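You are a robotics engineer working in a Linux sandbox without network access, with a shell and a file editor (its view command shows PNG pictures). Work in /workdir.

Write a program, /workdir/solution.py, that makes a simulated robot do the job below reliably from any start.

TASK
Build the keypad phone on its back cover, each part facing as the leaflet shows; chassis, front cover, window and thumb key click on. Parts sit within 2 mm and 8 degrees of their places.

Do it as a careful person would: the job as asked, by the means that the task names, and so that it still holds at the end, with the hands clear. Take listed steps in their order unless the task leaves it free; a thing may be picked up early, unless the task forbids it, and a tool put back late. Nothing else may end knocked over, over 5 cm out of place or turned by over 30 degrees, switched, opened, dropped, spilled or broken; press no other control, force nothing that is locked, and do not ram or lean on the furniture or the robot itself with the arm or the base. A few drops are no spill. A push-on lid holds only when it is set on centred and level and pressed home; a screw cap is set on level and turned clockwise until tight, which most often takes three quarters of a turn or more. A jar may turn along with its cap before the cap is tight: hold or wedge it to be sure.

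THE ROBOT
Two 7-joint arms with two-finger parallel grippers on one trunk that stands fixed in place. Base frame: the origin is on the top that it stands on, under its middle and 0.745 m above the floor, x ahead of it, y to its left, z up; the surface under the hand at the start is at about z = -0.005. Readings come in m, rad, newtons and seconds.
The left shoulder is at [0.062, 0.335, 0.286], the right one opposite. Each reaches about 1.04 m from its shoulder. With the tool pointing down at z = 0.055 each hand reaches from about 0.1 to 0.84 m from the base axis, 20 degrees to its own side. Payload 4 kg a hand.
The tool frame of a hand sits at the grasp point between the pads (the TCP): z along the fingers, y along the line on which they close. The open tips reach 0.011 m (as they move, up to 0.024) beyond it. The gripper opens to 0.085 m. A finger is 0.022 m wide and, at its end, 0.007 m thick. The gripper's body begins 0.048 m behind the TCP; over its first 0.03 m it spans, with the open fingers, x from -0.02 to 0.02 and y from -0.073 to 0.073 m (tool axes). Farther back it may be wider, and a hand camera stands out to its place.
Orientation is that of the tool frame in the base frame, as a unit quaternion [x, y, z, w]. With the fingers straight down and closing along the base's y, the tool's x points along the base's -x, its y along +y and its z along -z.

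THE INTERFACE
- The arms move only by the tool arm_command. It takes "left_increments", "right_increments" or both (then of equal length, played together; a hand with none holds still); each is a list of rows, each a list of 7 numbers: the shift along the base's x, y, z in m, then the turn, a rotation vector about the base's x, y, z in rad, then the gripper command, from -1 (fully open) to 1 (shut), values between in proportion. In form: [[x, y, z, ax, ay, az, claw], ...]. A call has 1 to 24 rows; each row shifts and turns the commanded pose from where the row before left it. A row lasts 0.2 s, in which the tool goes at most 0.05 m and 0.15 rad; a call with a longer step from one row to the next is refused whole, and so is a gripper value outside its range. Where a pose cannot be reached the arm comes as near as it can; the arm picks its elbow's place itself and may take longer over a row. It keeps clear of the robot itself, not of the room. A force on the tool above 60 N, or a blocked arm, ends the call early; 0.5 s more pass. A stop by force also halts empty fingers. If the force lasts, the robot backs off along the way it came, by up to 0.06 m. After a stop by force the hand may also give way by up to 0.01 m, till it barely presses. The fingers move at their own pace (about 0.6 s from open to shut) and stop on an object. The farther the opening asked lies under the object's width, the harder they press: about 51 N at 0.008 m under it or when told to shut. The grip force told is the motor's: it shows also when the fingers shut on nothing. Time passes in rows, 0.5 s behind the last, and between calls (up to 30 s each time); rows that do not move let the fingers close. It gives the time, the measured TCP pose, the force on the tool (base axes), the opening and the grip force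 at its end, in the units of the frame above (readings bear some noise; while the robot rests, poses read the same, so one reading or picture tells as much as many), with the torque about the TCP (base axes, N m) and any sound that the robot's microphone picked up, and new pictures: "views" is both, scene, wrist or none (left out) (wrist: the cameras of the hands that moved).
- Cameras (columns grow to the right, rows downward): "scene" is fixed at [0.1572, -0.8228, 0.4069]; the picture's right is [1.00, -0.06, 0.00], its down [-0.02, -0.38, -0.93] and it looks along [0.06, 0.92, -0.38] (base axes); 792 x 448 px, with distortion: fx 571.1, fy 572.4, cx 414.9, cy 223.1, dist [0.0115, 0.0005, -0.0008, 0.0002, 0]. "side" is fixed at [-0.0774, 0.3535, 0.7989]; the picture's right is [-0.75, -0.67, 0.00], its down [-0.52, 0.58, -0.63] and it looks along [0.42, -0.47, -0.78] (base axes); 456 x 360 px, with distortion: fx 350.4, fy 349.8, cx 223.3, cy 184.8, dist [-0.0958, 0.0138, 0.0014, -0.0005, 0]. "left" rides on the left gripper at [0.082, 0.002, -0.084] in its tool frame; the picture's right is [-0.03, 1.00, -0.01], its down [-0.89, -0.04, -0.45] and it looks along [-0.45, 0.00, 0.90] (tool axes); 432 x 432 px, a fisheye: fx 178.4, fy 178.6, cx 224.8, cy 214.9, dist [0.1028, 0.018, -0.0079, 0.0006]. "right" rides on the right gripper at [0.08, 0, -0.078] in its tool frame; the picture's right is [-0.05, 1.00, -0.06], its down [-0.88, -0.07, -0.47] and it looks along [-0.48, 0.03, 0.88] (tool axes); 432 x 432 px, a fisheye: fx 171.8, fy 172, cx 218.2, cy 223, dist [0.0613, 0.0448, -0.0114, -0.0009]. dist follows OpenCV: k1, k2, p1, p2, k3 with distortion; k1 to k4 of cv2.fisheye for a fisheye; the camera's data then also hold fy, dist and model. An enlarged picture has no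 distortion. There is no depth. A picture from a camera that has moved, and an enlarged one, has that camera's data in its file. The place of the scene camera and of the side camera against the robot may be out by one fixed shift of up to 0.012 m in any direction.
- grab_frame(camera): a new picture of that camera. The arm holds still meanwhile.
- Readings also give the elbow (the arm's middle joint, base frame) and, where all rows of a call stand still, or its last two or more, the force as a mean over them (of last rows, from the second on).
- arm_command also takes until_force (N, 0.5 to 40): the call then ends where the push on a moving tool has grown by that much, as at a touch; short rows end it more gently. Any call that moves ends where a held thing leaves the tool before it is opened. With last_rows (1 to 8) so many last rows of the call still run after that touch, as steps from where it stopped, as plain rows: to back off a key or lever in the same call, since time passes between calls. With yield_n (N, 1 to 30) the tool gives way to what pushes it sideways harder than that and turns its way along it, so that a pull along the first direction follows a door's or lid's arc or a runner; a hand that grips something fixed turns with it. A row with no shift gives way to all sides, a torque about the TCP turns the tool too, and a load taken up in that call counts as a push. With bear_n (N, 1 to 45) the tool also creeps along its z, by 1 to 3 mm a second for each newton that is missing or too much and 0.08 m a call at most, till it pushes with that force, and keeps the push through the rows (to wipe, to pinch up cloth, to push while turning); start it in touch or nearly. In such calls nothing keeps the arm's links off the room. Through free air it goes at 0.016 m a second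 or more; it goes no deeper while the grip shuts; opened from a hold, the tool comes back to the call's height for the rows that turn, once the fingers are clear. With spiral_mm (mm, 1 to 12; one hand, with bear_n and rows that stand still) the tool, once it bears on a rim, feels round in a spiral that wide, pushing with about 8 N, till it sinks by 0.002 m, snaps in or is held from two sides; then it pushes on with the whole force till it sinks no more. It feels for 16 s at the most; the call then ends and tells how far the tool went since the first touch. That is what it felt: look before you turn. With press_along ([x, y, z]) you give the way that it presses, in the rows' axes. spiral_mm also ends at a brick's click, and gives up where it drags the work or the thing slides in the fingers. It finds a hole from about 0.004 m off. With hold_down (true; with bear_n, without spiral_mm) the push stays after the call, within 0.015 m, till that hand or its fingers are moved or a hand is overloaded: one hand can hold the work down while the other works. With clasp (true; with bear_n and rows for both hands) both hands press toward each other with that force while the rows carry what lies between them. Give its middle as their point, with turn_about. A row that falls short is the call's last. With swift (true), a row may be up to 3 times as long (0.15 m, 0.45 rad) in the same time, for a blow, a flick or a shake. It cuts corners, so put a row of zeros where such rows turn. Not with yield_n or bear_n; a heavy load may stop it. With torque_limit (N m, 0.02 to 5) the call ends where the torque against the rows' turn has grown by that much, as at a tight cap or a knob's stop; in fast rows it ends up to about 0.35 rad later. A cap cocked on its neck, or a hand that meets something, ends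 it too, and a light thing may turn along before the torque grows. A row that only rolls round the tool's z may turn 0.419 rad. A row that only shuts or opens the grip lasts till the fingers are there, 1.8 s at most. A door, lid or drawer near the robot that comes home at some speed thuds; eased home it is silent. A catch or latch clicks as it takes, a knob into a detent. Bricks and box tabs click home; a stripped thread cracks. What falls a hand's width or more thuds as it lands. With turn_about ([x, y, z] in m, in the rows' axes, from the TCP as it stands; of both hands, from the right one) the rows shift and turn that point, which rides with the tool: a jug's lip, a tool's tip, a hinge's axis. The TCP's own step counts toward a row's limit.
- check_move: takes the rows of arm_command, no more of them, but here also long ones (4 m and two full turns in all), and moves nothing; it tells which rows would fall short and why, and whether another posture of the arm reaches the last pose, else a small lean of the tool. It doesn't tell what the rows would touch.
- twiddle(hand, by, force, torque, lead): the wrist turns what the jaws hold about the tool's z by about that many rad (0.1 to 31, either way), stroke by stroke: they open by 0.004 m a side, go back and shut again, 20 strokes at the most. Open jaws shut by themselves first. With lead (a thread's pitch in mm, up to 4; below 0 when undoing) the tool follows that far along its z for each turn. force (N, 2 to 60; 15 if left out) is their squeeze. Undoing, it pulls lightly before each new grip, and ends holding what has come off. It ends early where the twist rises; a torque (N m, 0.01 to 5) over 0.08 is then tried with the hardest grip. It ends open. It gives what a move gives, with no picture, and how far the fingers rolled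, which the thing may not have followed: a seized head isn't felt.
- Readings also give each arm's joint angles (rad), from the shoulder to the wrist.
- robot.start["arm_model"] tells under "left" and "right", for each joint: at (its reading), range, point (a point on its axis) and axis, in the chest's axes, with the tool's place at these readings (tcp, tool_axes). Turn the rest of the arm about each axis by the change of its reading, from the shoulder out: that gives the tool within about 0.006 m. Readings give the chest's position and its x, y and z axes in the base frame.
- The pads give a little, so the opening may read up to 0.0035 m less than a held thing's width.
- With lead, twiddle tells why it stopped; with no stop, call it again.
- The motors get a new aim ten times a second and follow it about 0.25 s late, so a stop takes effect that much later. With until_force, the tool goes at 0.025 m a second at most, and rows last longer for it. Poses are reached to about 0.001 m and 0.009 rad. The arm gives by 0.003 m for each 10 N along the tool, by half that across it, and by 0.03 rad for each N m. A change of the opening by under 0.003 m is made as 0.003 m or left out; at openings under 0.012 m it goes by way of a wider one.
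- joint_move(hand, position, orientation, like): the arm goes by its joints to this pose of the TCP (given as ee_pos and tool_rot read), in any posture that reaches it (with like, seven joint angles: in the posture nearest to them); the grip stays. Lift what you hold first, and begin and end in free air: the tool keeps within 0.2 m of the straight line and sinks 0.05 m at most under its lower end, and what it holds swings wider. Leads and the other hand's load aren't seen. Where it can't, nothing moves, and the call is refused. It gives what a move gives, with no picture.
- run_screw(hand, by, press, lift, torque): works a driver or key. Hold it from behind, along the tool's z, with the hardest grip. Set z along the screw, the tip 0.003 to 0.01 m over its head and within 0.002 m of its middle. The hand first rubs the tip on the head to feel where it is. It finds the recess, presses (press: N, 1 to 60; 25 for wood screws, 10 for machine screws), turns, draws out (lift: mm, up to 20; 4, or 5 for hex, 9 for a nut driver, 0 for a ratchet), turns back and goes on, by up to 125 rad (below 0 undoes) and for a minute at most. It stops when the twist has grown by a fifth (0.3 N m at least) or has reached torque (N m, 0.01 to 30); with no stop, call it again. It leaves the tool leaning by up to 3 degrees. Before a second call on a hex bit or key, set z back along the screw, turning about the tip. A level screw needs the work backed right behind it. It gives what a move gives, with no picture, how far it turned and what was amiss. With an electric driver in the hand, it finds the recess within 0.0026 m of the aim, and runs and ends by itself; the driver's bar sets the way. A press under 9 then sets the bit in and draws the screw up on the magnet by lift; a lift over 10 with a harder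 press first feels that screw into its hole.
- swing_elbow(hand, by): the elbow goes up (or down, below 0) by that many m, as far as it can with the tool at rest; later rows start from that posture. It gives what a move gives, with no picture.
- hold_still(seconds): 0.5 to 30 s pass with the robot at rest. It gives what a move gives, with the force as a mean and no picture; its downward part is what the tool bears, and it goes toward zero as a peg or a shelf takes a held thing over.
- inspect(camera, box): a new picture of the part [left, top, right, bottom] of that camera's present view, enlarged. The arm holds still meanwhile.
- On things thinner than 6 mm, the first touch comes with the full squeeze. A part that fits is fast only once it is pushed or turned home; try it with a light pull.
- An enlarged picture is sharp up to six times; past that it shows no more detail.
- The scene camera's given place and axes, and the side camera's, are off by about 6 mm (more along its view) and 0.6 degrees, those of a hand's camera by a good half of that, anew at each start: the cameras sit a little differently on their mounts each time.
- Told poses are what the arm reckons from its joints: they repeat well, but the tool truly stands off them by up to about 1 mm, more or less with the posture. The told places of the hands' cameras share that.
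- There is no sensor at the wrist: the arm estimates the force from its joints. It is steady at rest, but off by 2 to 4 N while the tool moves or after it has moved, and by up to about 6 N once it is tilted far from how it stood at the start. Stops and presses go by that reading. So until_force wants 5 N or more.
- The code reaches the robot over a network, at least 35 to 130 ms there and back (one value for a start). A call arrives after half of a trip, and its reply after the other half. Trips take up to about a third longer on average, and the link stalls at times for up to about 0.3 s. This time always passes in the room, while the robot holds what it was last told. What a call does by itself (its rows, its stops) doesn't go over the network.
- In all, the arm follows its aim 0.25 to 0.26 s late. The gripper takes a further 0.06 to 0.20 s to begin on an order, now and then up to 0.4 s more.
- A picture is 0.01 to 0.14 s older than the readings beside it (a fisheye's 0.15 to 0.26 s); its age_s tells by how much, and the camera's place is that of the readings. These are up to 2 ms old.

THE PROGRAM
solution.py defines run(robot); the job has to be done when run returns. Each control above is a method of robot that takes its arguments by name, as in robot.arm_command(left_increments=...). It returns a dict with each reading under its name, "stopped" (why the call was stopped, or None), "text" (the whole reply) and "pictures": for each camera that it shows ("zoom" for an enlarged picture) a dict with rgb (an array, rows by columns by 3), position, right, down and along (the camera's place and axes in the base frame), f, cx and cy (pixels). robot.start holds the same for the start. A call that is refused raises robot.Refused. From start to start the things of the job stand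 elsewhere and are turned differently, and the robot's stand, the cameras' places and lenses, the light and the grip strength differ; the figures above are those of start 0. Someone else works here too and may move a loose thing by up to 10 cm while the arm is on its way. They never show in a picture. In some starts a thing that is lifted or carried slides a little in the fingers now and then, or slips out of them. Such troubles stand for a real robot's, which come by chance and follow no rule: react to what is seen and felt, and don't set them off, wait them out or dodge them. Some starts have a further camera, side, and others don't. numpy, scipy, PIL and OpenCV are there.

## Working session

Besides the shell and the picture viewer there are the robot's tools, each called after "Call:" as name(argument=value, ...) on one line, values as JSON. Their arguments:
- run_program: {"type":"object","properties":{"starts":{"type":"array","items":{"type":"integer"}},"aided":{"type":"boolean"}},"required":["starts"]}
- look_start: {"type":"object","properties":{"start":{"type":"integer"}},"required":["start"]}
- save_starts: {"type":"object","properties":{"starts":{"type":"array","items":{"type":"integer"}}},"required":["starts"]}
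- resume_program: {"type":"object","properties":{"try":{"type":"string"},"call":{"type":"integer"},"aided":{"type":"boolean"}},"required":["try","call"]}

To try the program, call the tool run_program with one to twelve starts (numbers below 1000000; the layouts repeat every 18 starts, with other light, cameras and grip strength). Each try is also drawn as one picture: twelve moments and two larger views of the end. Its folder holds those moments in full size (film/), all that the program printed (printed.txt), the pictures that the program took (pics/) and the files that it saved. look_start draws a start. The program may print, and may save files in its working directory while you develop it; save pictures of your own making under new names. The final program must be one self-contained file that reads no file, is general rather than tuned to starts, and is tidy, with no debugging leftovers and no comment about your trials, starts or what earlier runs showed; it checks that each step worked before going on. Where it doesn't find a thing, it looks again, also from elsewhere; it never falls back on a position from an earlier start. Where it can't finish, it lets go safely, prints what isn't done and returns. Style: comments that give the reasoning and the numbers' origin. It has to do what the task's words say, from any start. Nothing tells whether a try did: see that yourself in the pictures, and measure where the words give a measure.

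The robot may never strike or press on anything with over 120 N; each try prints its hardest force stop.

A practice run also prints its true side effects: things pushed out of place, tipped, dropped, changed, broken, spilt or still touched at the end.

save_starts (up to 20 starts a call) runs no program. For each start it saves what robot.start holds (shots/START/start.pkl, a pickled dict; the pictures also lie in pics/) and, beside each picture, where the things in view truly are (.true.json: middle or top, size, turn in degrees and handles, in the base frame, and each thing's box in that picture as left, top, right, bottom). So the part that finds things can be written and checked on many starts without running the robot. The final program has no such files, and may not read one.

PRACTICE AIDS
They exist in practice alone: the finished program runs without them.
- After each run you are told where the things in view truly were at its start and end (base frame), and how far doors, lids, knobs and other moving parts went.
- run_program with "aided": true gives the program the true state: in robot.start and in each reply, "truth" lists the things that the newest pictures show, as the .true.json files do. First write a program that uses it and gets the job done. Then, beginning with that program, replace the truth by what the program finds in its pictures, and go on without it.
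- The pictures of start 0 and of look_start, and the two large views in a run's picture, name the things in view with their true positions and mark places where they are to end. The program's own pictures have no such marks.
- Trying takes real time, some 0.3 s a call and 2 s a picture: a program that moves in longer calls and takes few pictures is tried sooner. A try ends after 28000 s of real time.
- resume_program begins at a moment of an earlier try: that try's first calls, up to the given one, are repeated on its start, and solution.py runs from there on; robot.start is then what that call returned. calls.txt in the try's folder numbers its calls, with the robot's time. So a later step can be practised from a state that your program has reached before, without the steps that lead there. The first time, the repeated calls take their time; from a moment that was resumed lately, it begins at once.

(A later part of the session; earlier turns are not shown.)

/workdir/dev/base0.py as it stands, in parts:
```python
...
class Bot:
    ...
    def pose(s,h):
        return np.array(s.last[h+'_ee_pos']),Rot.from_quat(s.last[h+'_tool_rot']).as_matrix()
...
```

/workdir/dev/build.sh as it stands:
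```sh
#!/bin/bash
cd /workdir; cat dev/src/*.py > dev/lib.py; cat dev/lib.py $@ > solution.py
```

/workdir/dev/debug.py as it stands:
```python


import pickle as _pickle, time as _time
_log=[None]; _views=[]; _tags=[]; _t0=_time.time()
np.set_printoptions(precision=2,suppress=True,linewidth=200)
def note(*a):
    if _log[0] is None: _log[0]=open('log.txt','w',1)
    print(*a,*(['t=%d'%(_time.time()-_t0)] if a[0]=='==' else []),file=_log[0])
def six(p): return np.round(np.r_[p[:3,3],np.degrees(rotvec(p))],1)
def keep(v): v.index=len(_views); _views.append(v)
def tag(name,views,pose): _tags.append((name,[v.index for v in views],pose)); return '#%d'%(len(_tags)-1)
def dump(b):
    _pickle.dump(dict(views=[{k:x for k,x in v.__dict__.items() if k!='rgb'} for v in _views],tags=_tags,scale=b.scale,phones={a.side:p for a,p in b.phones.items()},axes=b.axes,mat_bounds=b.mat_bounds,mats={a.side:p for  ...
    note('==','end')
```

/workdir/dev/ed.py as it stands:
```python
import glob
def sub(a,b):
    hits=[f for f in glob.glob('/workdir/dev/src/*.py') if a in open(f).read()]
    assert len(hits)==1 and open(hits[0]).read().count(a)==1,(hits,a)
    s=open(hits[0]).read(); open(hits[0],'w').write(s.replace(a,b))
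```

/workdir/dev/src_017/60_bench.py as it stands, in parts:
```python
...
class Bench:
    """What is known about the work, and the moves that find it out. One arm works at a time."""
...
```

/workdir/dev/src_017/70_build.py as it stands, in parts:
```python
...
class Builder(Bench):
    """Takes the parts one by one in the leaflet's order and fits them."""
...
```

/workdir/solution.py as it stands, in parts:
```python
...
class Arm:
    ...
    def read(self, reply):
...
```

View /tmp/m.png

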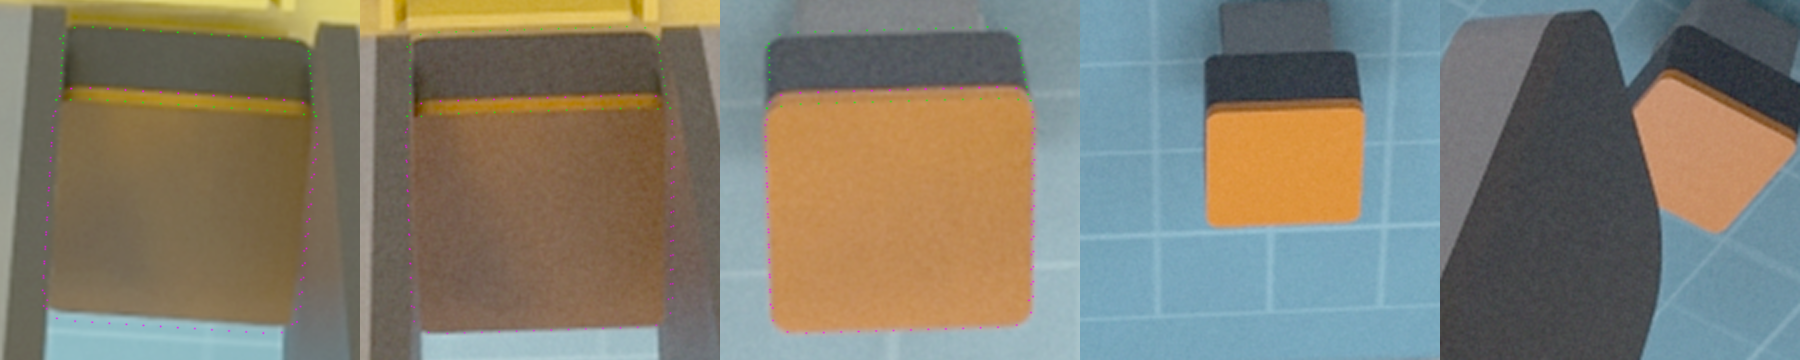

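```bash
cd /workdir && grep -h "press" runs/017*/log.txt; cat > dev/_e.py <<'E'
from ed import sub
sub("if slid_score > 1.2 * score and moved > 0.6:","if slid_score > 1.2 * score and moved > 1:")
sub("""self.aim[:3, 3] + np.round(miss)))
""","""self.aim[:3, 3] + np.round(miss)))
            if _ > 1: note("   servo", _, miss, np.degrees(spin), self.pose[:3, 3] - goal[:3, 3], self.joints)  #DEV
""")
sub("""        except (Trouble, self.robot.Refused) as trouble:
            print(f"{label}: {trouble}")
""","""        except (Trouble, self.robot.Refused, ValueError) as trouble:      # the last: a picture with nothing to fit
            print(f"{label}: {trouble}")
            if isinstance(trouble, ValueError): import traceback; note(traceback.format_exc())  #DEV
""")
E
dev/py dev/_e.py && dev/build.sh dev/debug.py && python3 -c "import ast;ast.parse(open('/workdir/solution.py').read())"
```

```text
  press [-0.45  0.06 -0.9 ] [-2.3 -4.  30.7] True
  press [-0.39  0.91 -0.88] [-2.7 -2.6 27.5] True
  press [ 0.19  1.26 -0.45] [-3.1 -5.8 38.8] True
  press [ 0.6  -0.99 -1.2 ] [-3.2 -5.5 24.5] True
  press [ 0.08  0.01 -0.64] [-4.  5. 35.] True
  press [ 0.69 -0.23 -1.32] [-2.1  2.9 17.6] True
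  press [ 0.17  0.04 -1.69] [-4.2 -3.3 34.5] True
  press [ 0.62  0.63 -0.87] [-1.2 -1.3 16. ] True
```

Call:
run_program(starts=[18,19,20,21,23,24,25,26])

```text
start 18: the program ran to its end; ended at 953 s after 770 calls; force stops 0; side effects: none; picture: runs/018_start18/film.png
truly, at the start (base frame, m): phone battery middle [0.357, 0.039, 0.01], turned -106.0 degrees; loudspeaker middle [0.342, 0.109, 0.009], turned -95.0 degrees; camera module middle [0.346, 0.167, 0.009], turned -94.0 degrees; buzzer motor middle [0.29, -0.174, 0.002], turned -114.0 degrees; earpiece middle [0.304, -0.143, 0.002], turned -92.0 degrees; main board middle [0.205, -0.177, 0.008], turned -84.0 degrees; screen module middle [0.159, -0.251, 0.008], turned -90.0 degrees; keypad middle [0.257, -0.247, 0.011], turned -81.0 degrees; chassis middle [0.23, 0.051, 0.006], turned -109.0 degrees; front cover middle [0.248, 0.179, 0.004], turned -137.0 degrees; screen window middle [0.159, -0.323, 0.007], turned -104.0 degrees; thumb key middle [0.261, -0.306, 0.001], turned -5.0 degrees; keypad phone leaflet middle [0.482, -0.152, 0.12], turned -94.0 degrees; back cover middle [0.24, -0.067, 0.002], turned -94.0 degrees; green round plug middle [0.281, 0.373, 0.0], turned 176.0 degrees
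truly, at the end (base frame, m): phone battery middle [0.215, -0.065, 0.004], turned -94.0 degrees; loudspeaker middle [0.261, -0.069, 0.004], turned -134.0 degrees; camera module middle [0.285, -0.07, 0.004], turned -94.0 degrees; buzzer motor middle [0.289, -0.058, 0.014], turned -32.0 degrees; earpiece middle [0.287, -0.08, 0.014], turned -94.0 degrees; main board middle [0.232, -0.066, 0.014], turned -94.0 degrees; screen module middle [0.256, -0.068, 0.016], turned -94.0 degrees; keypad middle [0.208, -0.064, 0.019], turned -94.0 degrees; chassis middle [0.241, -0.067, 0.011], turned -94.0 degrees; front cover middle [0.241, -0.067, 0.017], turned -94.0 degrees; screen window middle [0.256, -0.068, 0.022], turned -96.0 degrees; thumb key middle [0.219, -0.065, 0.023], turned 6.0 degrees
back cover: the back cover is not to be seen
back cover: the back cover is not to be seen
speaker: the fingers closed to 17.7 mm instead of 20.5
board: it is not in its seat
keypad: stopped in row 4 (left hand): the held thing left the tool; the commanded pose is now the measured one
thumb key: the left arm finds no way to picture the bench
The phone is built.

start 19: the program ran to its end; ended at 859 s after 669 calls; force stops 0; side effects: none; picture: runs/018_start19/film.png
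truly, at the start (base frame, m): phone battery middle [0.358, 0.182, 0.008], turned -93.0 degrees; loudspeaker middle [0.342, 0.231, 0.001], turned -89.0 degrees; camera module middle [0.359, 0.309, 0.008], turned -90.0 degrees; buzzer motor middle [0.362, 0.013, 0.0], turned -105.0 degrees; earpiece middle [0.344, -0.135, 0.0], turned -79.0 degrees; main board middle [0.247, -0.048, 0.007], turned -96.0 degrees; screen module middle [0.218, -0.129, 0.006], turned -78.0 degrees; keypad middle [0.29, -0.119, 0.009], turned -90.0 degrees; chassis middle [0.237, 0.315, 0.004], turned 100.0 degrees; front cover middle [0.249, 0.183, 0.003], turned -72.0 degrees; screen window middle [0.216, -0.191, 0.006], turned -90.0 degrees; thumb key middle [0.342, -0.167, 0.0], turned -76.0 degrees; keypad phone leaflet middle [0.523, -0.023, 0.117], turned -92.0 degrees; back cover middle [0.271, 0.069, 0.001], turned -90.0 degrees; green round plug middle [0.28, 0.512, -0.001], turned -180.0 degrees
truly, at the end (base frame, m): phone battery middle [0.245, 0.069, 0.003], turned -90.0 degrees; loudspeaker middle [0.291, 0.07, 0.003], turned -113.0 degrees; camera module middle [0.316, 0.07, 0.003], turned -90.0 degrees; buzzer motor middle [0.318, 0.083, 0.012], turned -24.0 degrees; earpiece middle [0.318, 0.06, 0.012], turned -89.0 degrees; main board middle [0.262, 0.069, 0.012], turned -90.0 degrees; screen module middle [0.286, 0.069, 0.015], turned -90.0 degrees; keypad middle [0.237, 0.069, 0.017], turned -90.0 degrees; chassis middle [0.27, 0.069, 0.009], turned -89.0 degrees; front cover middle [0.27, 0.069, 0.015], turned -90.0 degrees; screen window middle [0.286, 0.07, 0.021], turned -90.0 degrees; thumb key middle [0.248, 0.07, 0.022], turned -139.0 degrees
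earpiece: the fingers stand on something
thumb key: it has slid in the fingers
thumb key: stopped in row 2 (left hand): the held thing left the tool; the commanded pose is now the measured one
thumb key: stopped in row 2 (left hand): the held thing left the tool; the commanded pose is now the measured one
The phone is built.

start 20: the program ran to its end; ended at 1278 s after 962 calls; force stops 5, the hardest at 82 N; side effects: none; picture: runs/018_start20/film.png
truly, at the start (base frame, m): phone battery middle [0.322, 0.18, 0.003], turned -111.0 degrees; loudspeaker middle [0.379, 0.153, 0.003], turned -97.0 degrees; camera module middle [0.388, 0.23, 0.01], turned -96.0 degrees; buzzer motor middle [0.355, -0.092, 0.009], turned -96.0 degrees; earpiece middle [0.35, -0.145, 0.009], turned -96.0 degrees; main board middle [0.249, -0.093, 0.009], turned -98.0 degrees; screen module middle [0.203, -0.157, 0.008], turned -118.0 degrees; keypad middle [0.289, -0.18, 0.011], turned -93.0 degrees; chassis middle [0.254, 0.319, 0.004], turned 127.0 degrees; front cover middle [0.294, 0.095, 0.005], turned -108.0 degrees; screen window middle [0.211, -0.227, 0.007], turned -101.0 degrees; thumb key middle [0.256, -0.215, 0.002], turned -24.0 degrees; keypad phone leaflet middle [0.521, -0.13, 0.125], turned -95.0 degrees; back cover middle [0.281, 0.013, 0.003], turned -96.0 degrees; green round plug middle [0.338, 0.452, 0.001], turned 174.0 degrees
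truly, at the end (base frame, m): phone battery middle [0.257, 0.015, 0.005], turned -96.0 degrees; loudspeaker middle [0.3, 0.011, 0.005], turned 74.0 degrees; earpiece middle [0.325, 0.0, 0.014], turned -96.0 degrees; main board middle [0.272, 0.014, 0.014], turned -96.0 degrees; screen module middle [0.296, 0.012, 0.016], turned -96.0 degrees; keypad middle [0.25, 0.017, 0.018], turned -96.0 degrees; chassis middle [0.281, 0.013, 0.011], turned -96.0 degrees; front cover middle [0.281, 0.013, 0.016], turned -96.0 degrees; screen window middle [0.211, -0.232, 0.007], turned -101.0 degrees; thumb key middle [0.256, -0.215, 0.002], turned -24.0 degrees
speaker: stopped in row 13 (left hand): the held thing left the tool; the commanded pose is now the measured one
speaker: the fingers closed to 17.3 mm instead of 19.3
speaker: the fingers closed to 16.8 mm instead of 19.3
earpiece: stopped in row 10 (right hand): the held thing left the tool; the commanded pose is now the measured one
earpiece: the fingers closed to 10.9 mm instead of 13.5
earpiece: the fingers closed to 10.9 mm instead of 13.5
earpiece: the fingers closed to 10.9 mm instead of 13.5
earpiece: stopped in row 1 (right hand): the held thing left the tool; the commanded pose is now the measured one
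keypad: stopped in row 11 (right hand): the held thing left the tool; the commanded pose is now the measured one
keypad: stopped in row 4 (right hand): the held thing left the tool; the commanded pose is now the measured one
keypad: stopped in row 4 (right hand): the held thing left the tool; the commanded pose is now the measured one
window: the fingers closed to 35.5 mm instead of 38.3
window: the fingers closed to 35.5 mm instead of 38.3
window: the right arm finds no way to picture the bench
window: the fingers closed to 35.5 mm instead of 38.3
window: the fingers closed to 35.5 mm instead of 38.3
window: stopped in row 24 (left hand): the force on the tool passed its limit at 66 N (the readings are from after the stop); the commanded pose is now the measured one
window: stopped in row 4 (left hand): the force on the tool passed its limit at 78 N (the readings are from after the stop); the commanded pose is now the measured one
window: stopped in row 4 (left hand): the force on the tool passed its limit at 82 N (the readings are from after the stop); the commanded pose is now the measured one
window: stopped in row 4 (left hand): the force on the tool passed its limit at 81 N (the readings are from after the stop); the commanded pose is now the measured one
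window: stopped in row 4 (left hand): the force on the tool passed its limit at 81 N (the readings are from after the stop); the commanded pose is now the measured one
Not fitted: window, thumb key

start 21: the program ran to its end; ended at 779 s after 591 calls; force stops 0; side effects: none; picture: runs/018_start21/film.png
truly, at the start (base frame, m): phone battery middle [0.329, 0.052, 0.013], turned -92.0 degrees; loudspeaker middle [0.322, 0.14, 0.006], turned -100.0 degrees; camera module middle [0.309, -0.259, 0.013], turned -93.0 degrees; buzzer motor middle [0.314, -0.15, 0.013], turned -93.0 degrees; earpiece middle [0.312, -0.205, 0.013], turned -93.0 degrees; main board middle [0.2, -0.146, 0.012], turned -95.0 degrees; screen module middle [0.166, -0.242, 0.011], turned -92.0 degrees; keypad middle [0.241, -0.231, 0.014], turned -93.0 degrees; chassis middle [0.204, 0.112, 0.009], turned -114.0 degrees; front cover middle [0.205, 0.221, 0.008], turned 41.0 degrees; screen window middle [0.162, -0.306, 0.011], turned -103.0 degrees; thumb key middle [0.331, 0.183, 0.012], turned -93.0 degrees; keypad phone leaflet middle [0.52, -0.02, 0.13], turned -95.0 degrees; back cover middle [0.232, -0.046, 0.006], turned -93.0 degrees; blue small plug middle [0.224, 0.346, 0.003], turned 170.0 degrees; green round plug middle [0.266, 0.395, 0.004], turned 177.0 degrees
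truly, at the end (base frame, m): phone battery middle [0.207, -0.045, 0.008], turned -93.0 degrees; loudspeaker middle [0.252, -0.047, 0.008], turned -43.0 degrees; camera module middle [0.276, -0.048, 0.008], turned -93.0 degrees; buzzer motor middle [0.279, -0.036, 0.018], turned -6.0 degrees; earpiece middle [0.278, -0.058, 0.018], turned -93.0 degrees; main board middle [0.223, -0.046, 0.017], turned -93.0 degrees; screen module middle [0.247, -0.047, 0.02], turned -93.0 degrees; keypad middle [0.199, -0.044, 0.022], turned -93.0 degrees; chassis middle [0.232, -0.046, 0.014], turned -93.0 degrees; front cover middle [0.232, -0.046, 0.02], turned -93.0 degrees; screen window middle [0.247, -0.047, 0.026], turned -94.0 degrees; thumb key middle [0.21, -0.044, 0.027], turned -96.0 degrees
speaker: the fingers closed to 16.7 mm instead of 19.9
The phone is built.

start 23: the program ran to its end; ended at 1771 s after 1307 calls; force stops 0; side effects: none; picture: runs/018_start23/film.png
truly, at the start (base frame, m): phone battery middle [0.356, 0.125, 0.01], turned -92.0 degrees; loudspeaker middle [0.358, 0.195, 0.01], turned -92.0 degrees; camera module middle [0.36, 0.255, 0.01], turned -92.0 degrees; buzzer motor middle [0.302, -0.084, 0.002], turned -95.0 degrees; earpiece middle [0.323, -0.134, 0.002], turned -110.0 degrees; main board middle [0.225, -0.075, 0.009], turned -99.0 degrees; screen module middle [0.187, -0.161, 0.008], turned -95.0 degrees; keypad middle [0.276, -0.164, 0.011], turned -92.0 degrees; chassis middle [0.238, 0.245, 0.006], turned 60.0 degrees; front cover middle [0.252, 0.122, 0.005], turned -69.0 degrees; screen window middle [0.188, -0.227, 0.008], turned -94.0 degrees; thumb key middle [0.322, -0.196, 0.002],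 turned 14.0 degrees; keypad phone leaflet middle [0.523, -0.091, 0.124], turned -90.0 degrees; back cover middle [0.264, 0.022, 0.003], turned -92.0 degrees; green round plug middle [0.291, 0.464, 0.001], turned 178.0 degrees; blue small plug middle [0.233, 0.489, -0.001], turned -154.0 degrees
truly, at the end (base frame, m): phone battery middle [0.239, 0.023, 0.005], turned -92.0 degrees; loudspeaker middle [0.285, 0.021, 0.005], turned -94.0 degrees; camera module middle [0.309, 0.02, 0.005], turned -92.0 degrees; buzzer motor middle [0.312, 0.033, 0.014], turned -8.0 degrees; earpiece middle [0.311, 0.011, 0.014], turned -92.0 degrees; main board middle [0.256, 0.022, 0.014], turned -92.0 degrees; screen module middle [0.28, 0.021, 0.016], turned -92.0 degrees; keypad middle [0.232, 0.022, 0.019], turned -92.0 degrees; chassis middle [0.265, 0.022, 0.011], turned -92.0 degrees; front cover middle [0.265, 0.022, 0.017], turned -92.0 degrees; screen window middle [0.189, -0.233, 0.008], turned -92.0 degrees; thumb key middle [0.322, -0.196, 0.002], turned 14.0 degrees
window: the fingers closed to 36.7 mm instead of 39.8
window: stopped in row 2 (left hand): the held thing left the tool; the commanded pose is now the measured one
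window: the fingers closed to 37.2 mm instead of 39.8
window: the fingers closed to 36.5 mm instead of 39.8
window: it is not to be seen
window: the fingers closed to 37.2 mm instead of 39.8
window: the fingers closed to 36.5 mm instead of 39.8
window: it is not to be seen
window: it has been moved
window: it is not to be seen
Not fitted: window, thumb key

start 24: the program ran to its end; ended at 1415 s after 1082 calls; force stops 0; side effects: none; picture: runs/018_start24/film.png
truly, at the start (base frame, m): phone battery middle [0.388, 0.146, 0.01], turned -92.0 degrees; loudspeaker middle [0.397, 0.23, 0.002], turned -91.0 degrees; camera module middle [0.392, 0.276, 0.009], turned -92.0 degrees; buzzer motor middle [0.37, -0.051, 0.001], turned -68.0 degrees; earpiece middle [0.369, -0.118, 0.001], turned -122.0 degrees; main board middle [0.264, -0.092, 0.008], turned -98.0 degrees; screen module middle [0.229, -0.166, 0.008], turned -99.0 degrees; keypad middle [0.3, -0.166, 0.011], turned -92.0 degrees; chassis middle [0.279, 0.17, 0.005], turned -91.0 degrees; front cover middle [0.301, 0.249, 0.004], turned -93.0 degrees; screen window middle [0.23, -0.24, 0.007], turned -107.0 degrees; thumb key middle [0.336, -0.115, 0.001], turned 70.0 degrees; keypad phone leaflet middle [0.581, 0.047, 0.124], turned -90.0 degrees; back cover middle [0.289, 0.031, 0.002], turned -92.0 degrees; green round plug middle [0.32, 0.472, 0.0], turned 178.0 degrees; blue small plug middle [0.25, 0.513, -0.002], turned -154.0 degrees
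truly, at the end (base frame, m): phone battery middle [0.263, 0.032, 0.004], turned -93.0 degrees; loudspeaker middle [0.31, 0.029, 0.004], turned 28.0 degrees; camera module middle [0.335, 0.028, 0.004], turned -92.0 degrees; buzzer motor middle [0.34, 0.042, 0.014], turned 19.0 degrees; earpiece middle [0.339, 0.019, 0.014], turned -92.0 degrees; main board middle [0.28, 0.03, 0.014], turned -92.0 degrees; screen module middle [0.306, 0.03, 0.016], turned -92.0 degrees; keypad middle [0.255, 0.031, 0.019], turned -92.0 degrees; chassis middle [0.289, 0.03, 0.011], turned -92.0 degrees; front cover middle [0.289, 0.03, 0.017], turned -92.0 degrees; screen window middle [0.305, 0.03, 0.023], turned -92.0 degrees; thumb key middle [0.267, 0.031, 0.024], turned 68.0 degrees
camera: stopped in row 10 (right hand): the held thing left the tool; the commanded pose is now the measured one
speaker: the fingers closed to 17.5 mm instead of 21.2
window: stopped in row 3 (left hand): the held thing left the tool; the commanded pose is now the measured one
window: the fingers closed to 38.7 mm instead of 42.0
window: the fingers closed to 38.7 mm instead of 42.0
window: the fingers closed to 36.0 mm instead of 42.0
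window: it is not to be seen
window: it has been moved
The phone is built.

start 25: the program ran to its end; ended at 470 s after 322 calls; force stops 0; side effects: none; picture: runs/018_start25/film.png
truly, at the start (base frame, m): phone battery middle [0.374, 0.14, 0.01], turned -84.0 degrees; loudspeaker middle [0.336, 0.187, 0.003], turned -86.0 degrees; camera module middle [0.367, 0.201, 0.01], turned -93.0 degrees; buzzer motor middle [0.394, -0.052, 0.009], turned -84.0 degrees; earpiece middle [0.4, -0.103, 0.009], turned -84.0 degrees; main board middle [0.305, -0.063, 0.009], turned -77.0 degrees; screen module middle [0.269, -0.146, 0.008], turned -84.0 degrees; keypad middle [0.34, -0.181, 0.004], turned -89.0 degrees; chassis middle [0.276, 0.105, 0.006], turned -75.0 degrees; front cover middle [0.266, 0.256, 0.005], turned 152.0 degrees; screen window middle [0.283, -0.206, 0.007], turned -81.0 degrees; thumb key middle [0.364, -0.105, 0.002], turned -151.0 degrees; keypad phone leaflet middle [0.542, 0.069, 0.125], turned -85.0 degrees; back cover middle [0.302, 0.033, 0.003], turned -84.0 degrees; green round plug middle [0.267, 0.475, 0.001], turned -174.0 degrees; wiring chart middle [0.535, 0.722, 0.22], turned -84.0 degrees
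truly, at the end (base frame, m): phone battery middle [0.374, 0.14, 0.01], turned -84.0 degrees; loudspeaker middle [0.321, 0.036, 0.005], turned 49.0 degrees; camera module middle [0.343, 0.038, 0.005], turned -84.0 degrees; buzzer motor middle [0.394, -0.052, 0.009], turned -84.0 degrees; earpiece middle [0.4, -0.103, 0.009], turned -84.0 degrees; main board middle [0.305, -0.063, 0.009], turned -77.0 degrees; screen module middle [0.269, -0.146, 0.008], turned -84.0 degrees; keypad middle [0.34, -0.181, 0.004], turned -89.0 degrees; chassis middle [0.276, 0.105, 0.006], turned -75.0 degrees; front cover middle [0.266, 0.256, 0.005], turned 152.0 degrees; screen window middle [0.283, -0.206, 0.007], turned -81.0 degrees; thumb key middle [0.364, -0.105, 0.002], turned -151.0 degrees
speaker: stopped in row 9 (left hand): the held thing left the tool; the commanded pose is now the measured one
speaker: the fingers closed to 16.0 mm instead of 18.8
speaker: the fingers closed to 16.0 mm instead of 18.8
speaker: the fingers closed to 16.0 mm instead of 18.8
speaker: the fingers closed to 16.0 mm instead of 18.8
speaker: the fingers closed to 15.7 mm instead of 18.8
speaker: stopped in row 21 (left hand): the held thing left the tool; the commanded pose is now the measured one
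speaker: the fingers closed to 15.7 mm instead of 18.8
speaker: the fingers stand on something
speaker: stopped in row 2 (left hand): the held thing left the tool; the commanded pose is now the measured one
Not fitted: speaker, battery, chassis, earpiece, buzzer, board, keypad, screen, front cover, window, thumb key

start 26: the program ran to its end; ended at 946 s after 725 calls; force stops 0; side effects: none; picture: runs/018_start26/film.png
truly, at the start (base frame, m): phone battery middle [0.447, 0.085, 0.006], turned -88.0 degrees; loudspeaker middle [0.426, 0.163, 0.002], turned -76.0 degrees; camera module middle [0.443, 0.215, 0.006], turned -95.0 degrees; buzzer motor middle [0.397, -0.091, -0.002], turned -87.0 degrees; earpiece middle [0.378, -0.162, -0.002], turned -66.0 degrees; main board middle [0.286, -0.149, 0.005], turned -87.0 degrees; screen module middle [0.254, -0.217, 0.004], turned -95.0 degrees; keypad middle [0.33, -0.223, 0.007], turned -85.0 degrees; chassis middle [0.328, 0.103, 0.002], turned -91.0 degrees; front cover middle [0.287, 0.233, 0.001], turned -44.0 degrees; screen window middle [0.246, -0.306, 0.004], turned -94.0 degrees; thumb key middle [0.402, -0.259, 0.005], turned -95.0 degrees; keypad phone leaflet middle [0.616, -0.085, 0.122], turned -94.0 degrees; back cover middle [0.328, -0.027, -0.001], turned -95.0 degrees; blue small plug middle [0.331, 0.395, -0.005], turned -175.0 degrees; green round plug middle [0.379, 0.412, -0.004], turned 175.0 degrees
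truly, at the end (base frame, m): phone battery middle [0.302, -0.025, 0.001], turned -95.0 degrees; loudspeaker middle [0.35, -0.029, 0.001], turned -28.0 degrees; camera module middle [0.375, -0.031, 0.001], turned -96.0 degrees; buzzer motor middle [0.38, -0.018, 0.011], turned -150.0 degrees; earpiece middle [0.377, -0.041, 0.011], turned -95.0 degrees; main board middle [0.318, -0.027, 0.01], turned -95.0 degrees; screen module middle [0.344, -0.029, 0.013], turned -95.0 degrees; keypad middle [0.293, -0.024, 0.016], turned -95.0 degrees; chassis middle [0.328, -0.027, 0.007], turned -95.0 degrees; front cover middle [0.328, -0.027, 0.014], turned -95.0 degrees; screen window middle [0.344, -0.029, 0.019], turned -95.0 degrees; thumb key middle [0.305, -0.025, 0.02], turned -67.0 degrees
speaker: the fingers closed to 18.5 mm instead of 21.4
buzzer: stopped in row 3 (left hand): the held thing left the tool; the commanded pose is now the measured one
thumb key: the fingers closed to 10.1 mm instead of 13.3
The phone is built.
```

```bash
cd /workdir; for s in 18 21 24 26 25; do echo "## $s"; awk '/^== speaker/{p=1} /^== battery/{p=0} p' runs/018_start$s/log.txt | grep -E "look speaker|grasp|grip|there|!!" | sed 's/  */ /g' | cut -c1-130 | head -$([ $s = 25 ] && echo 18 || echo 8); done
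```

```text
## 18
 look speaker [343.36 111.51 3.68] 0.76 [342.3 109. 6.7 0. -0. -0. ] #6
 grasp 0.0 seat room 4 hold [-0. -0. 25.76] yaw,lean [-0. 0.02]
 there 0.59 [ 0.2 -0.3 0. 0. -0. -0. ] #7
 grip 17.7 of 20.5 [-0.8 0.2 -1.8 -0.1 -0.1 -0. ] [-2. -1.1 3.8]
 look speaker [342.3 108.99 3.68] 0.75 [342.2 109.2 6.9 0. -0. 0. ] #8
 grasp 0.1 seat room 4 hold [-0. -0. 25.76] yaw,lean [30. 0.01]
 there 0.72 [ 0.1 0.1 0. 0. -0. -0. ] #9
 grip 20.1 of 20.5 [-0.1 -0.5 -0.4 -0. 0.1 -0.1] [-1.8 -0.4 1.6]
## 21
 look speaker [322.39 136.81 7.54] 0.82 [322.1 140.5 3.6 0. -0. 0. ] #6
 grasp 0.2 seat room 4 hold [ 0. 0. 25.73] yaw,lean [-60. 0.02]
 there 0.80 [-0.1 -0. -0. -0. -0. 0. ] #7
 grip 16.7 of 19.9 [-0.5 0.2 -2. -0. -0.5 -0.1] [-1.5 1.3 4.9]
 look speaker [322.13 140.45 7.54] 0.83 [323.2 140.7 3.1 0. -0. -0. ] #8
 grasp 0.6 seat room 4 hold [-4. -0. 25.73] yaw,lean [-60.01 0.03]
 there 0.82 [-0.5 -0.1 -0. -0. -0. -0. ] #9
 grip 19.5 of 19.9 [0.3 0. 0.2 0.2 0.1 0.1] [ 0.1 -1.1 1.4]
## 24
 look speaker [397.07 229.94 2.33] 0.88 [397.5 230.7 -0.1 0. -0. 0. ] #12
 grasp 0.2 seat room 4 hold [ 0. -0. 25.79] yaw,lean [45.01 0.02]
 there 0.73 [ 0.1 -0.3 0. 0. -0. -0. ] #13
 grip 17.5 of 21.2 [-0.4 -0.1 -2.2 -0.3 -0.1 -0.3] [-0.3 0.3 4.1]
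 look speaker [397.47 230.87 2.33] 0.87 [395.8 233.5 -0.8 0. -0. -0. ] #14
 grasp 0.4 seat room 4 hold [-0. -0. 25.79] yaw,lean [-120.02 0.04]
 there 0.57 [-0.1 -0.3 0. -0. 0. -0. ] #15
 grip 20.8 of 21.2 [-0.3 0. -0.2 -0.1 0.2 -0.3] [-2.1 -1. 0.1]
## 26
 look speaker [422.45 164.52 -0.23] 0.78 [426.6 162.5 0.9 -16.7 -20.1 0.2] #6
 grasp 0.5 seat room 4 hold [ 4. -0. 25.8] yaw,lean [-30.77 26.18]
 there 0.75 [-0.7 0.4 0.3 -0. 0. -0. ] #7
 grip 18.5 of 21.4 [ 0.1 0.6 0.4 0.1 0. -0.2] [-1.9 0.8 1.2]
 look speaker [425.39 163.57 -0.23] 0.64 [428.3 162.6 0.7 -26.8 -10.8 -0.8] #8
 grasp 0.2 seat room 4 hold [-0. 0. 25.8] yaw,lean [-61.78 28.91]
 there 0.86 [ 0.2 0.3 0.1 0. -0. 0.1] #9
 grip 21.3 of 21.4 [-0. -0.1 0.7 0.3 -0.1 0.3] [-1.4 -0.3 0. ]
## 25
 look speaker [335.46 184.75 4.14] 0.86 [336.2 187.5 0.6 0. -0. -0. ] #6
 grasp 0.0 seat room 4 hold [ 0. 0. 25.67] yaw,lean [-0. 0.02]
 there 0.67 [ 0.2 -0.2 0. -0. -0. -0. ] #7
 grip 18.8 of 18.8 [ 0.9 0.3 -0.1 -0.1 -0.2 0.1] [-1.4 -0.3 -0.3]
 !! None stopped in row 9 (left hand): the held thing left the tool; the commanded pose is now the measured one [322.9 62.9 55. ] 
 look speaker [323.75 63.05 4.14] 0.83 [340.1 85.9 0.8 0. -0. -0. ] #8
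 look speaker [340.09 85.94 4. ] 0.87 [340.3 86. 0.4 0. -0. -0. ] #9
 grasp 0.2 seat room 4 hold [ 0. 0. 25.67] yaw,lean [-60. 0.02]
 there 0.89 [ 0.2 0.4 0. -0. -0. -0. ] #10
 grip 16.0 of 18.8 [-0.7 -0.8 -2.2 -0.2 0.3 -0.1] [-2. 0.5 6.6]
 look speaker [323.75 63.05 4.14] 0.80 [340.5 86.3 0.5 0. -0. 0. ] #11
 look speaker [340.49 86.26 3.74] 0.87 [340.3 86.2 0.6 0. -0. -0. ] #12
 grasp 0.5 seat room 4 hold [ 4. -0. 25.67] yaw,lean [-15. 0.02]
 there 0.67 [ 0.4 -0.1 0. -0. -0. -0. ] #13
 grip 16.0 of 18.8 [-0.7 -0.1 -1.9 0.4 0.1 0.2] [-0.8 2.6 4.1]
 look speaker [323.75 63.05 4.14] 0.82 [340.1 85. 0.7 0. -0. -0. ] #14
 look speaker [340.12 84.98 3.91] 0.88 [340. 84.9 0.6 0. -0. 0. ] #15
 grasp 0.5 seat room 4 hold [-0. -0. 25.67] yaw,lean [150. 0.01]
```

```bash
cd /workdir && cat >> dev/debug.py <<'E'
import re as _re
class _Spy:
    def __init__(s,r): s.r=r; s.f=open('trace.txt','w',1); s.n=0; s.start=r.start; s.Refused=r.Refused
    def __getattr__(s,name):
        fn=getattr(s.r,name)
        def call(**k):
            s.n+=1; _n[0]=s.n; rep=fn(**k)
            if name in('arm_command','joint_move','hold_still'):
                side=k.get('hand') or ('left' if 'left_increments' in k else 'right'); rows=np.array(k.get(side+'_increments',[[0]*7]))
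                extra=[l for l in rep['text'].split('\n') if not _re.match(r'(time_s|left_|right_|chest|truth)',l)]
                print(s.n,name[:3],side[0],len(rows),np.round(rows[:,:3].sum(0)*1000,1),np.round(np.degrees(rows[:,3:6].sum(0)),1),'%.1f'%((1-rows[-1,6])*42.5),{a:b for a,b in k.items() if 'incr' not in a and name[0]=='a'} or '',
                      '->',np.round(1000*np.array(rep[side+'_ee_pos']),1),np.array(rep[side+'_ft_force']),'%.1f'%(1000*rep[side+'_finger_gap']),rep[side+'_grip_force'],'t',rep['time_s'],'|',np.array(rep[side+'_joint angles']),' '.join(extra)[:200],file=s.f)
            return rep
        return call
_n=[0]; _run=run
def run(robot): _run(_Spy(robot))
E
sed -i "s/\['t=%d'%(_time.time()-_t0)\] if a\[0\]=='==' else \[\]/['t=%d'%(_time.time()-_t0),'@%d'%_n[0]] if a[0]=='==' else ['@%d'%_n[0]] if a[0]=='TROUBLE' or a[0].startswith(('  grip','  lower')) else []/" dev/debug.py
cat > /tmp/stop.py <<'E'
_m=Bench.missing
_fp=Builder.fit_part
def _fit(self,name):
    if name=="battery": raise SystemExit
    return _fp(self,name)
Builder.fit_part=_fit
_r2=run
def run(robot):
    try: _r2(robot)
    except SystemExit: pass
E
dev/build.sh dev/debug.py /tmp/stop.py; grep -c servo runs/018*/log.txt;  grep -h servo runs/018*/log.txt | sed 's/  */ /g' | head -12
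```

```text
runs/018_start18/log.txt:3
runs/018_start19/log.txt:5
runs/018_start20/log.txt:6
runs/018_start21/log.txt:6
runs/018_start23/log.txt:0
runs/018_start24/log.txt:6
runs/018_start25/log.txt:4
runs/018_start26/log.txt:4
 servo 2 [-0.74 -0. 0. ] [ 0. -0. 0.] [-0.56 -0.14 0.1 ] [ 0.43 0.57 -0.11 2.24 0.18 0.34 2.52]
 servo 3 [ 0.56 0. -0. ] [ 0. -0. 0.] [ 0.34 -0.34 0. ] [ 0.43 0.57 -0.11 2.24 0.18 0.34 2.52]
 servo 2 [-1.29 -0.55 -0. ] [-0. -0. 0.] [ 0.23 -0.45 -0.09] [ 1.1 0.67 -0.09 1.89 0.1 0.58 1.96]
 servo 2 [-0.58 -0.68 -0. ] [-0. 0. 0.] [-0.32 -0.76 0.07] [ 1.29 0.69 0.69 2.14 -0.8 0.59 -0.02]
 servo 3 [ 0. 0.67 -0. ] [-0. 0. 0.] [-0.32 0.44 0.17] [ 1.28 0.68 0.69 2.14 -0.8 0.59 -0.02]
 servo 2 [ 0.56 -0. 0. ] [0. 0. 0.] [ 0.64 0.65 -0.02] [ 1.23 0.87 -0.07 1.48 0.08 0.79 1.8 ]
 servo 3 [-0.64 -0.65 0. ] [0. 0. 0.] [-0.66 -0.55 -0.22] [ 1.24 0.87 -0.07 1.48 0.08 0.8 1.8 ]
 servo 2 [ 0.56 0. -0. ] [-0. -0. -0.] [ 0.36 -0.28 -0.31] [ 0.72 0.53 -0.29 2.23 0.36 0.42 1.84]
 servo 2 [-0. 0. -1.38] [ 0.53 0. -0. ] [ 0.84 -0.81 1.38] [ 0.95 0.64 0.16 2.08 -0.22 0.42 1.21]
 servo 3 [-1.1 0.85 -1.38] [ 0. 0.62 -0. ] [ 0.44 -0.31 1.38] [ 0.93 0.64 0.14 2.08 -0.23 0.43 1.23]
 servo 2 [-0. 0. -1.41] [0. 0. 0.] [ 0.33 -0.16 1.31] [ 0.9 0.64 0.11 2.07 -0.15 0.42 1.16]
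 servo 3 [-0. 0. -1.31] [0. 0. 0.] [ 0.73 -0.46 1.01] [ 0.91 0.64 0.11 2.07 -0.15 0.42 1.15]
```

Call:
run_program(starts=[21])

```text
start 21: the program ran to its end; ended at 808 s after 528 calls; force stops 5, the hardest at 97 N; side effects: none; picture: runs/019_start21/film.png
truly, at the start (base frame, m): phone battery middle [0.329, 0.052, 0.013], turned -92.0 degrees; loudspeaker middle [0.322, 0.14, 0.006], turned -100.0 degrees; camera module middle [0.309, -0.259, 0.013], turned -93.0 degrees; buzzer motor middle [0.314, -0.15, 0.013], turned -93.0 degrees; earpiece middle [0.312, -0.205, 0.013], turned -93.0 degrees; main board middle [0.2, -0.146, 0.012], turned -95.0 degrees; screen module middle [0.166, -0.242, 0.011], turned -92.0 degrees; keypad middle [0.241, -0.231, 0.014], turned -93.0 degrees; chassis middle [0.204, 0.112, 0.009], turned -114.0 degrees; front cover middle [0.205, 0.221, 0.008], turned 41.0 degrees; screen window middle [0.162, -0.306, 0.011], turned -103.0 degrees; thumb key middle [0.331, 0.183, 0.012], turned -93.0 degrees; keypad phone leaflet middle [0.52, -0.02, 0.13], turned -95.0 degrees; back cover middle [0.232, -0.046, 0.006], turned -93.0 degrees; blue small plug middle [0.224, 0.346, 0.003], turned 170.0 degrees; green round plug middle [0.266, 0.395, 0.004], turned 177.0 degrees
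truly, at the end (base frame, m): phone battery middle [0.329, 0.052, 0.013], turned -92.0 degrees; loudspeaker middle [0.247, -0.021, 0.012], turned 26.0 degrees; camera module middle [0.275, -0.049, 0.008], turned -93.0 degrees; buzzer motor middle [0.314, -0.15, 0.013], turned -93.0 degrees; earpiece middle [0.312, -0.205, 0.013], turned -93.0 degrees; main board middle [0.2, -0.146, 0.012], turned -95.0 degrees; screen module middle [0.166, -0.242, 0.011], turned -92.0 degrees; keypad middle [0.241, -0.231, 0.014], turned -93.0 degrees; chassis middle [0.204, 0.112, 0.009], turned -114.0 degrees; front cover middle [0.205, 0.221, 0.008], turned 41.0 degrees; screen window middle [0.162, -0.306, 0.011], turned -103.0 degrees; thumb key middle [0.331, 0.183, 0.012], turned -93.0 degrees
camera: it has slid in the fingers
speaker: the fingers closed to 16.7 mm instead of 19.9
speaker: the fingers closed to 16.4 mm instead of 19.9
speaker: stopped in row 17 (left hand): the held thing left the tool; the commanded pose is now the measured one
speaker: the left arm finds no way to picture the bench
speaker: it is not to be seen
speaker: stopped in row 24 (left hand): the force on the tool passed its limit at 85 N (the readings are from after the stop); the commanded pose is now the measured one
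speaker: stopped in row 4 (left hand): the force on the tool passed its limit at 73 N (the readings are from after the stop); the commanded pose is now the measured one
speaker: stopped in row 4 (left hand): the force on the tool passed its limit at 71 N (the readings are from after the stop); the commanded pose is now the measured one
speaker: stopped in row 4 (left hand): the force on the tool passed its limit at 97 N (the readings are from after the stop); the commanded pose is now the measured one
speaker: stopped in row 4 (left hand): the force on the tool passed its limit at 92 N (the readings are from after the stop); the commanded pose is now the measured one
Not fitted: speaker, battery, chassis, earpiece, buzzer, board, keypad, screen, front cover, window, thumb key
```

```bash
cd /workdir && grep -E "grip|TROUBLE|held|no way" runs/019_start21/log.txt | sed 's/  */ /g' | cut -c1-210 | head -24; n=$(grep "grip 16.7" runs/019_start21/log.txt | sed 's/.*@//'); awk -v n=$n '$1>=n-7 && $1<=n+2' runs/019_start21/trace.txt | sed 's/  */ /g; s/| \[[^]]*\]//'
```

```text
 grip 12.1 of 11.9 [ 0. -0.4 0.4 -0. -0.2 -0.2] [-2.1 -0.8 -1.1] @89
 held 0.73 [ 0.4 0.1 0.1 -0. -0.1 -0. ] slid 0.55 1.1 [ 2.7 -0.1 -3.8 0. -4.4 0. ]
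 held 0.48 [ 0. 0. 0. 0. -0.1 -0. ] slid 0.61 11.0 [-7.9 -0. -2.9 0. 17.2 -0. ]
TROUBLE camera it has slid in the fingers @97
 grip 12.1 of 11.9 [-0.1 -0.4 -0.5 0.2 0.1 0. ] [-0.9 1.6 -1.2] @118
 held 0.51 [ 0.5 -0.1 0.2 -0. -0.2 0. ] slid 0.53 0.5 [ 3.5 -0. -3.6 0. 2.3 0. ]
 held 0.49 [ 0. 0.2 0. -0. -0.1 0. ] slid 0.77 0.2 [-1.3 0.2 1.9 -0. -0.7 0. ]
 grip 16.7 of 19.9 [-0.4 0.8 -2.3 0.1 -0.3 -0.5] [-1.1 -0.8 4.4] @158
TROUBLE speaker the fingers closed to 16.7 mm instead of 19.9 @159
 grip 16.4 of 19.9 [ 0.7 0.4 -2.3 -0.2 -0.3 0.1] [-2.5 1.9 5.9] @175
TROUBLE speaker the fingers closed to 16.4 mm instead of 19.9 @176
 grip 19.5 of 19.9 [ 0.1 0.2 0. 0.1 -0.1 0.4] [-0.1 -1.2 0. ] @198
 !! None stopped in row 17 (left hand): the held thing left the tool; the commanded pose is now the measured one [250.2 -44. 59. ] [-0.3 -0.5 0.2]
TROUBLE speaker stopped in row 17 (left hand): the held thing left the tool; the commanded pose is now the measured one @203
 no way left [310. 130. 330.] [-0. 8.59] left hand would fall short: row 1, 2, 3, 4 (row 1: joint 4 at its end (1 is at the shoulder); short by 0.065 m
 no way left [310. 130. 330.] [-0. 8.59] left hand would fall short: row 1, 2 (row 1: joint 4 at its end (1 is at the shoulder); short by 0.065 m and 0
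 no way left [ 310. -130. 330.] [-0. 8.59] left hand would fall short: row 1, 2, 3, 4, 5, 6, 7, 8 (row 1: joint 4 at its end (1 is at the shoulder); shor
 no way left [ 310. -130. 330.] [-0. 8.59] left hand would fall short: row 1, 2 (row 1: joint 4 at its end (1 is at the shoulder); short by 0.065 m and 0
 no way left [ 276.2 -312.5 380. ] [177.25 0.32] left hand would fall short: row 1 (row 1: joint 4 at its end (1 is at the shoulder); short by 0.116 m and 0.0 
 no way left [ 276.2 -312.5 340. ] [177.25 0.32] left hand would fall short: row 1 (row 1: joint 4 at its end (1 is at the shoulder); short by 0.075 m and 0.0 
TROUBLE speaker the left arm finds no way to picture the bench @265
TROUBLE speaker it is not to be seen @421
TROUBLE speaker stopped in row 24 (left hand): the force on the tool passed its limit at 85 N (the readings are from after the stop); the commanded pose is now the measured one @517
TROUBLE speaker stopped in row 4 (left hand): the force on the tool passed its limit at 73 N (the readings are from after the stop); the commanded pose is now the measured one @519
151 arm l 21 [-12.7 25.8 -27.9] [ -0. 0. 128.9] 27.9 -> [323.6 140.1 49. ] [-0.5 -1.9 0.4] 27.9 0.1 t 211.2  left joints allow a turn about the tool's z of: [6.283, -1.745]
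152 arm l 3 [-1. 0. 0.] [-0. -0. -0.] 27.9 -> [322.6 140.4 49.2] [-1.6 -2. -0.9] 27.9 0.0 t 212.4  left joints allow a turn about the tool's z of: [6.283, -1.745]
154 arm l 5 [ -0.3 0. -19.9] [-0. -0.1 0.1] 27.9 {'until_force': 14} -> [322.9 140.4 29.3] [-2.1 0.1 -0.3] 27.9 0.0 t 214.0  left joints allow a turn about the tool's z of: [6.283, -1.745]
155 arm l 2 [0. 0. 0.] [-0. -0. -0.] 27.9 -> [323. 140. 29.7] [-1.8 0.6 0.4] 27.9 0.0 t 215.0  left joints allow a turn about the tool's z of: [6.283, -1.745]
156 arm l 3 [-1. 0. 0.] [ 0. -0. 0.] 27.9 -> [321.2 139.5 29.6] [-1.6 -0.4 -0.2] 27.9 0.0 t 216.2  left joints allow a turn about the tool's z of: [6.283, -1.745]
157 arm l 3 [1. 1. 0.] [ 0. -0. 0.] 27.9 -> [322.6 140.6 29.7] [-2.1 0.4 0. ] 27.9 0.0 t 217.3  left joints allow a turn about the tool's z of: [6.283, -1.745]
158 arm l 4 [0. 0. 0.] [ 0. -0. 0.] 16.9 -> [323.2 140.4 31.6] [-1.1 -0.8 4.4] 16.7 0.1 t 219.1  left joints allow a turn about the tool's z of: [6.283, -1.745]
159 arm l 4 [0. 0. 0.] [ 0. -0. 0.] 27.9 -> [323.1 140.4 31.6] [-1.2 -0.2 -0.8] 27.6 0.1 t 221.0  left joints allow a turn about the tool's z of: [6.283, -1.745]
160 arm l 1 [ 0. 0. 38.9] [ 0. -0. 0.] 27.9 -> [322.7 140.6 68.6] [ 0.1 -0.1 -0.2] 27.6 0.1 t 222.1  left joints allow a turn about the tool's z of: [6.283, -1.745]
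```

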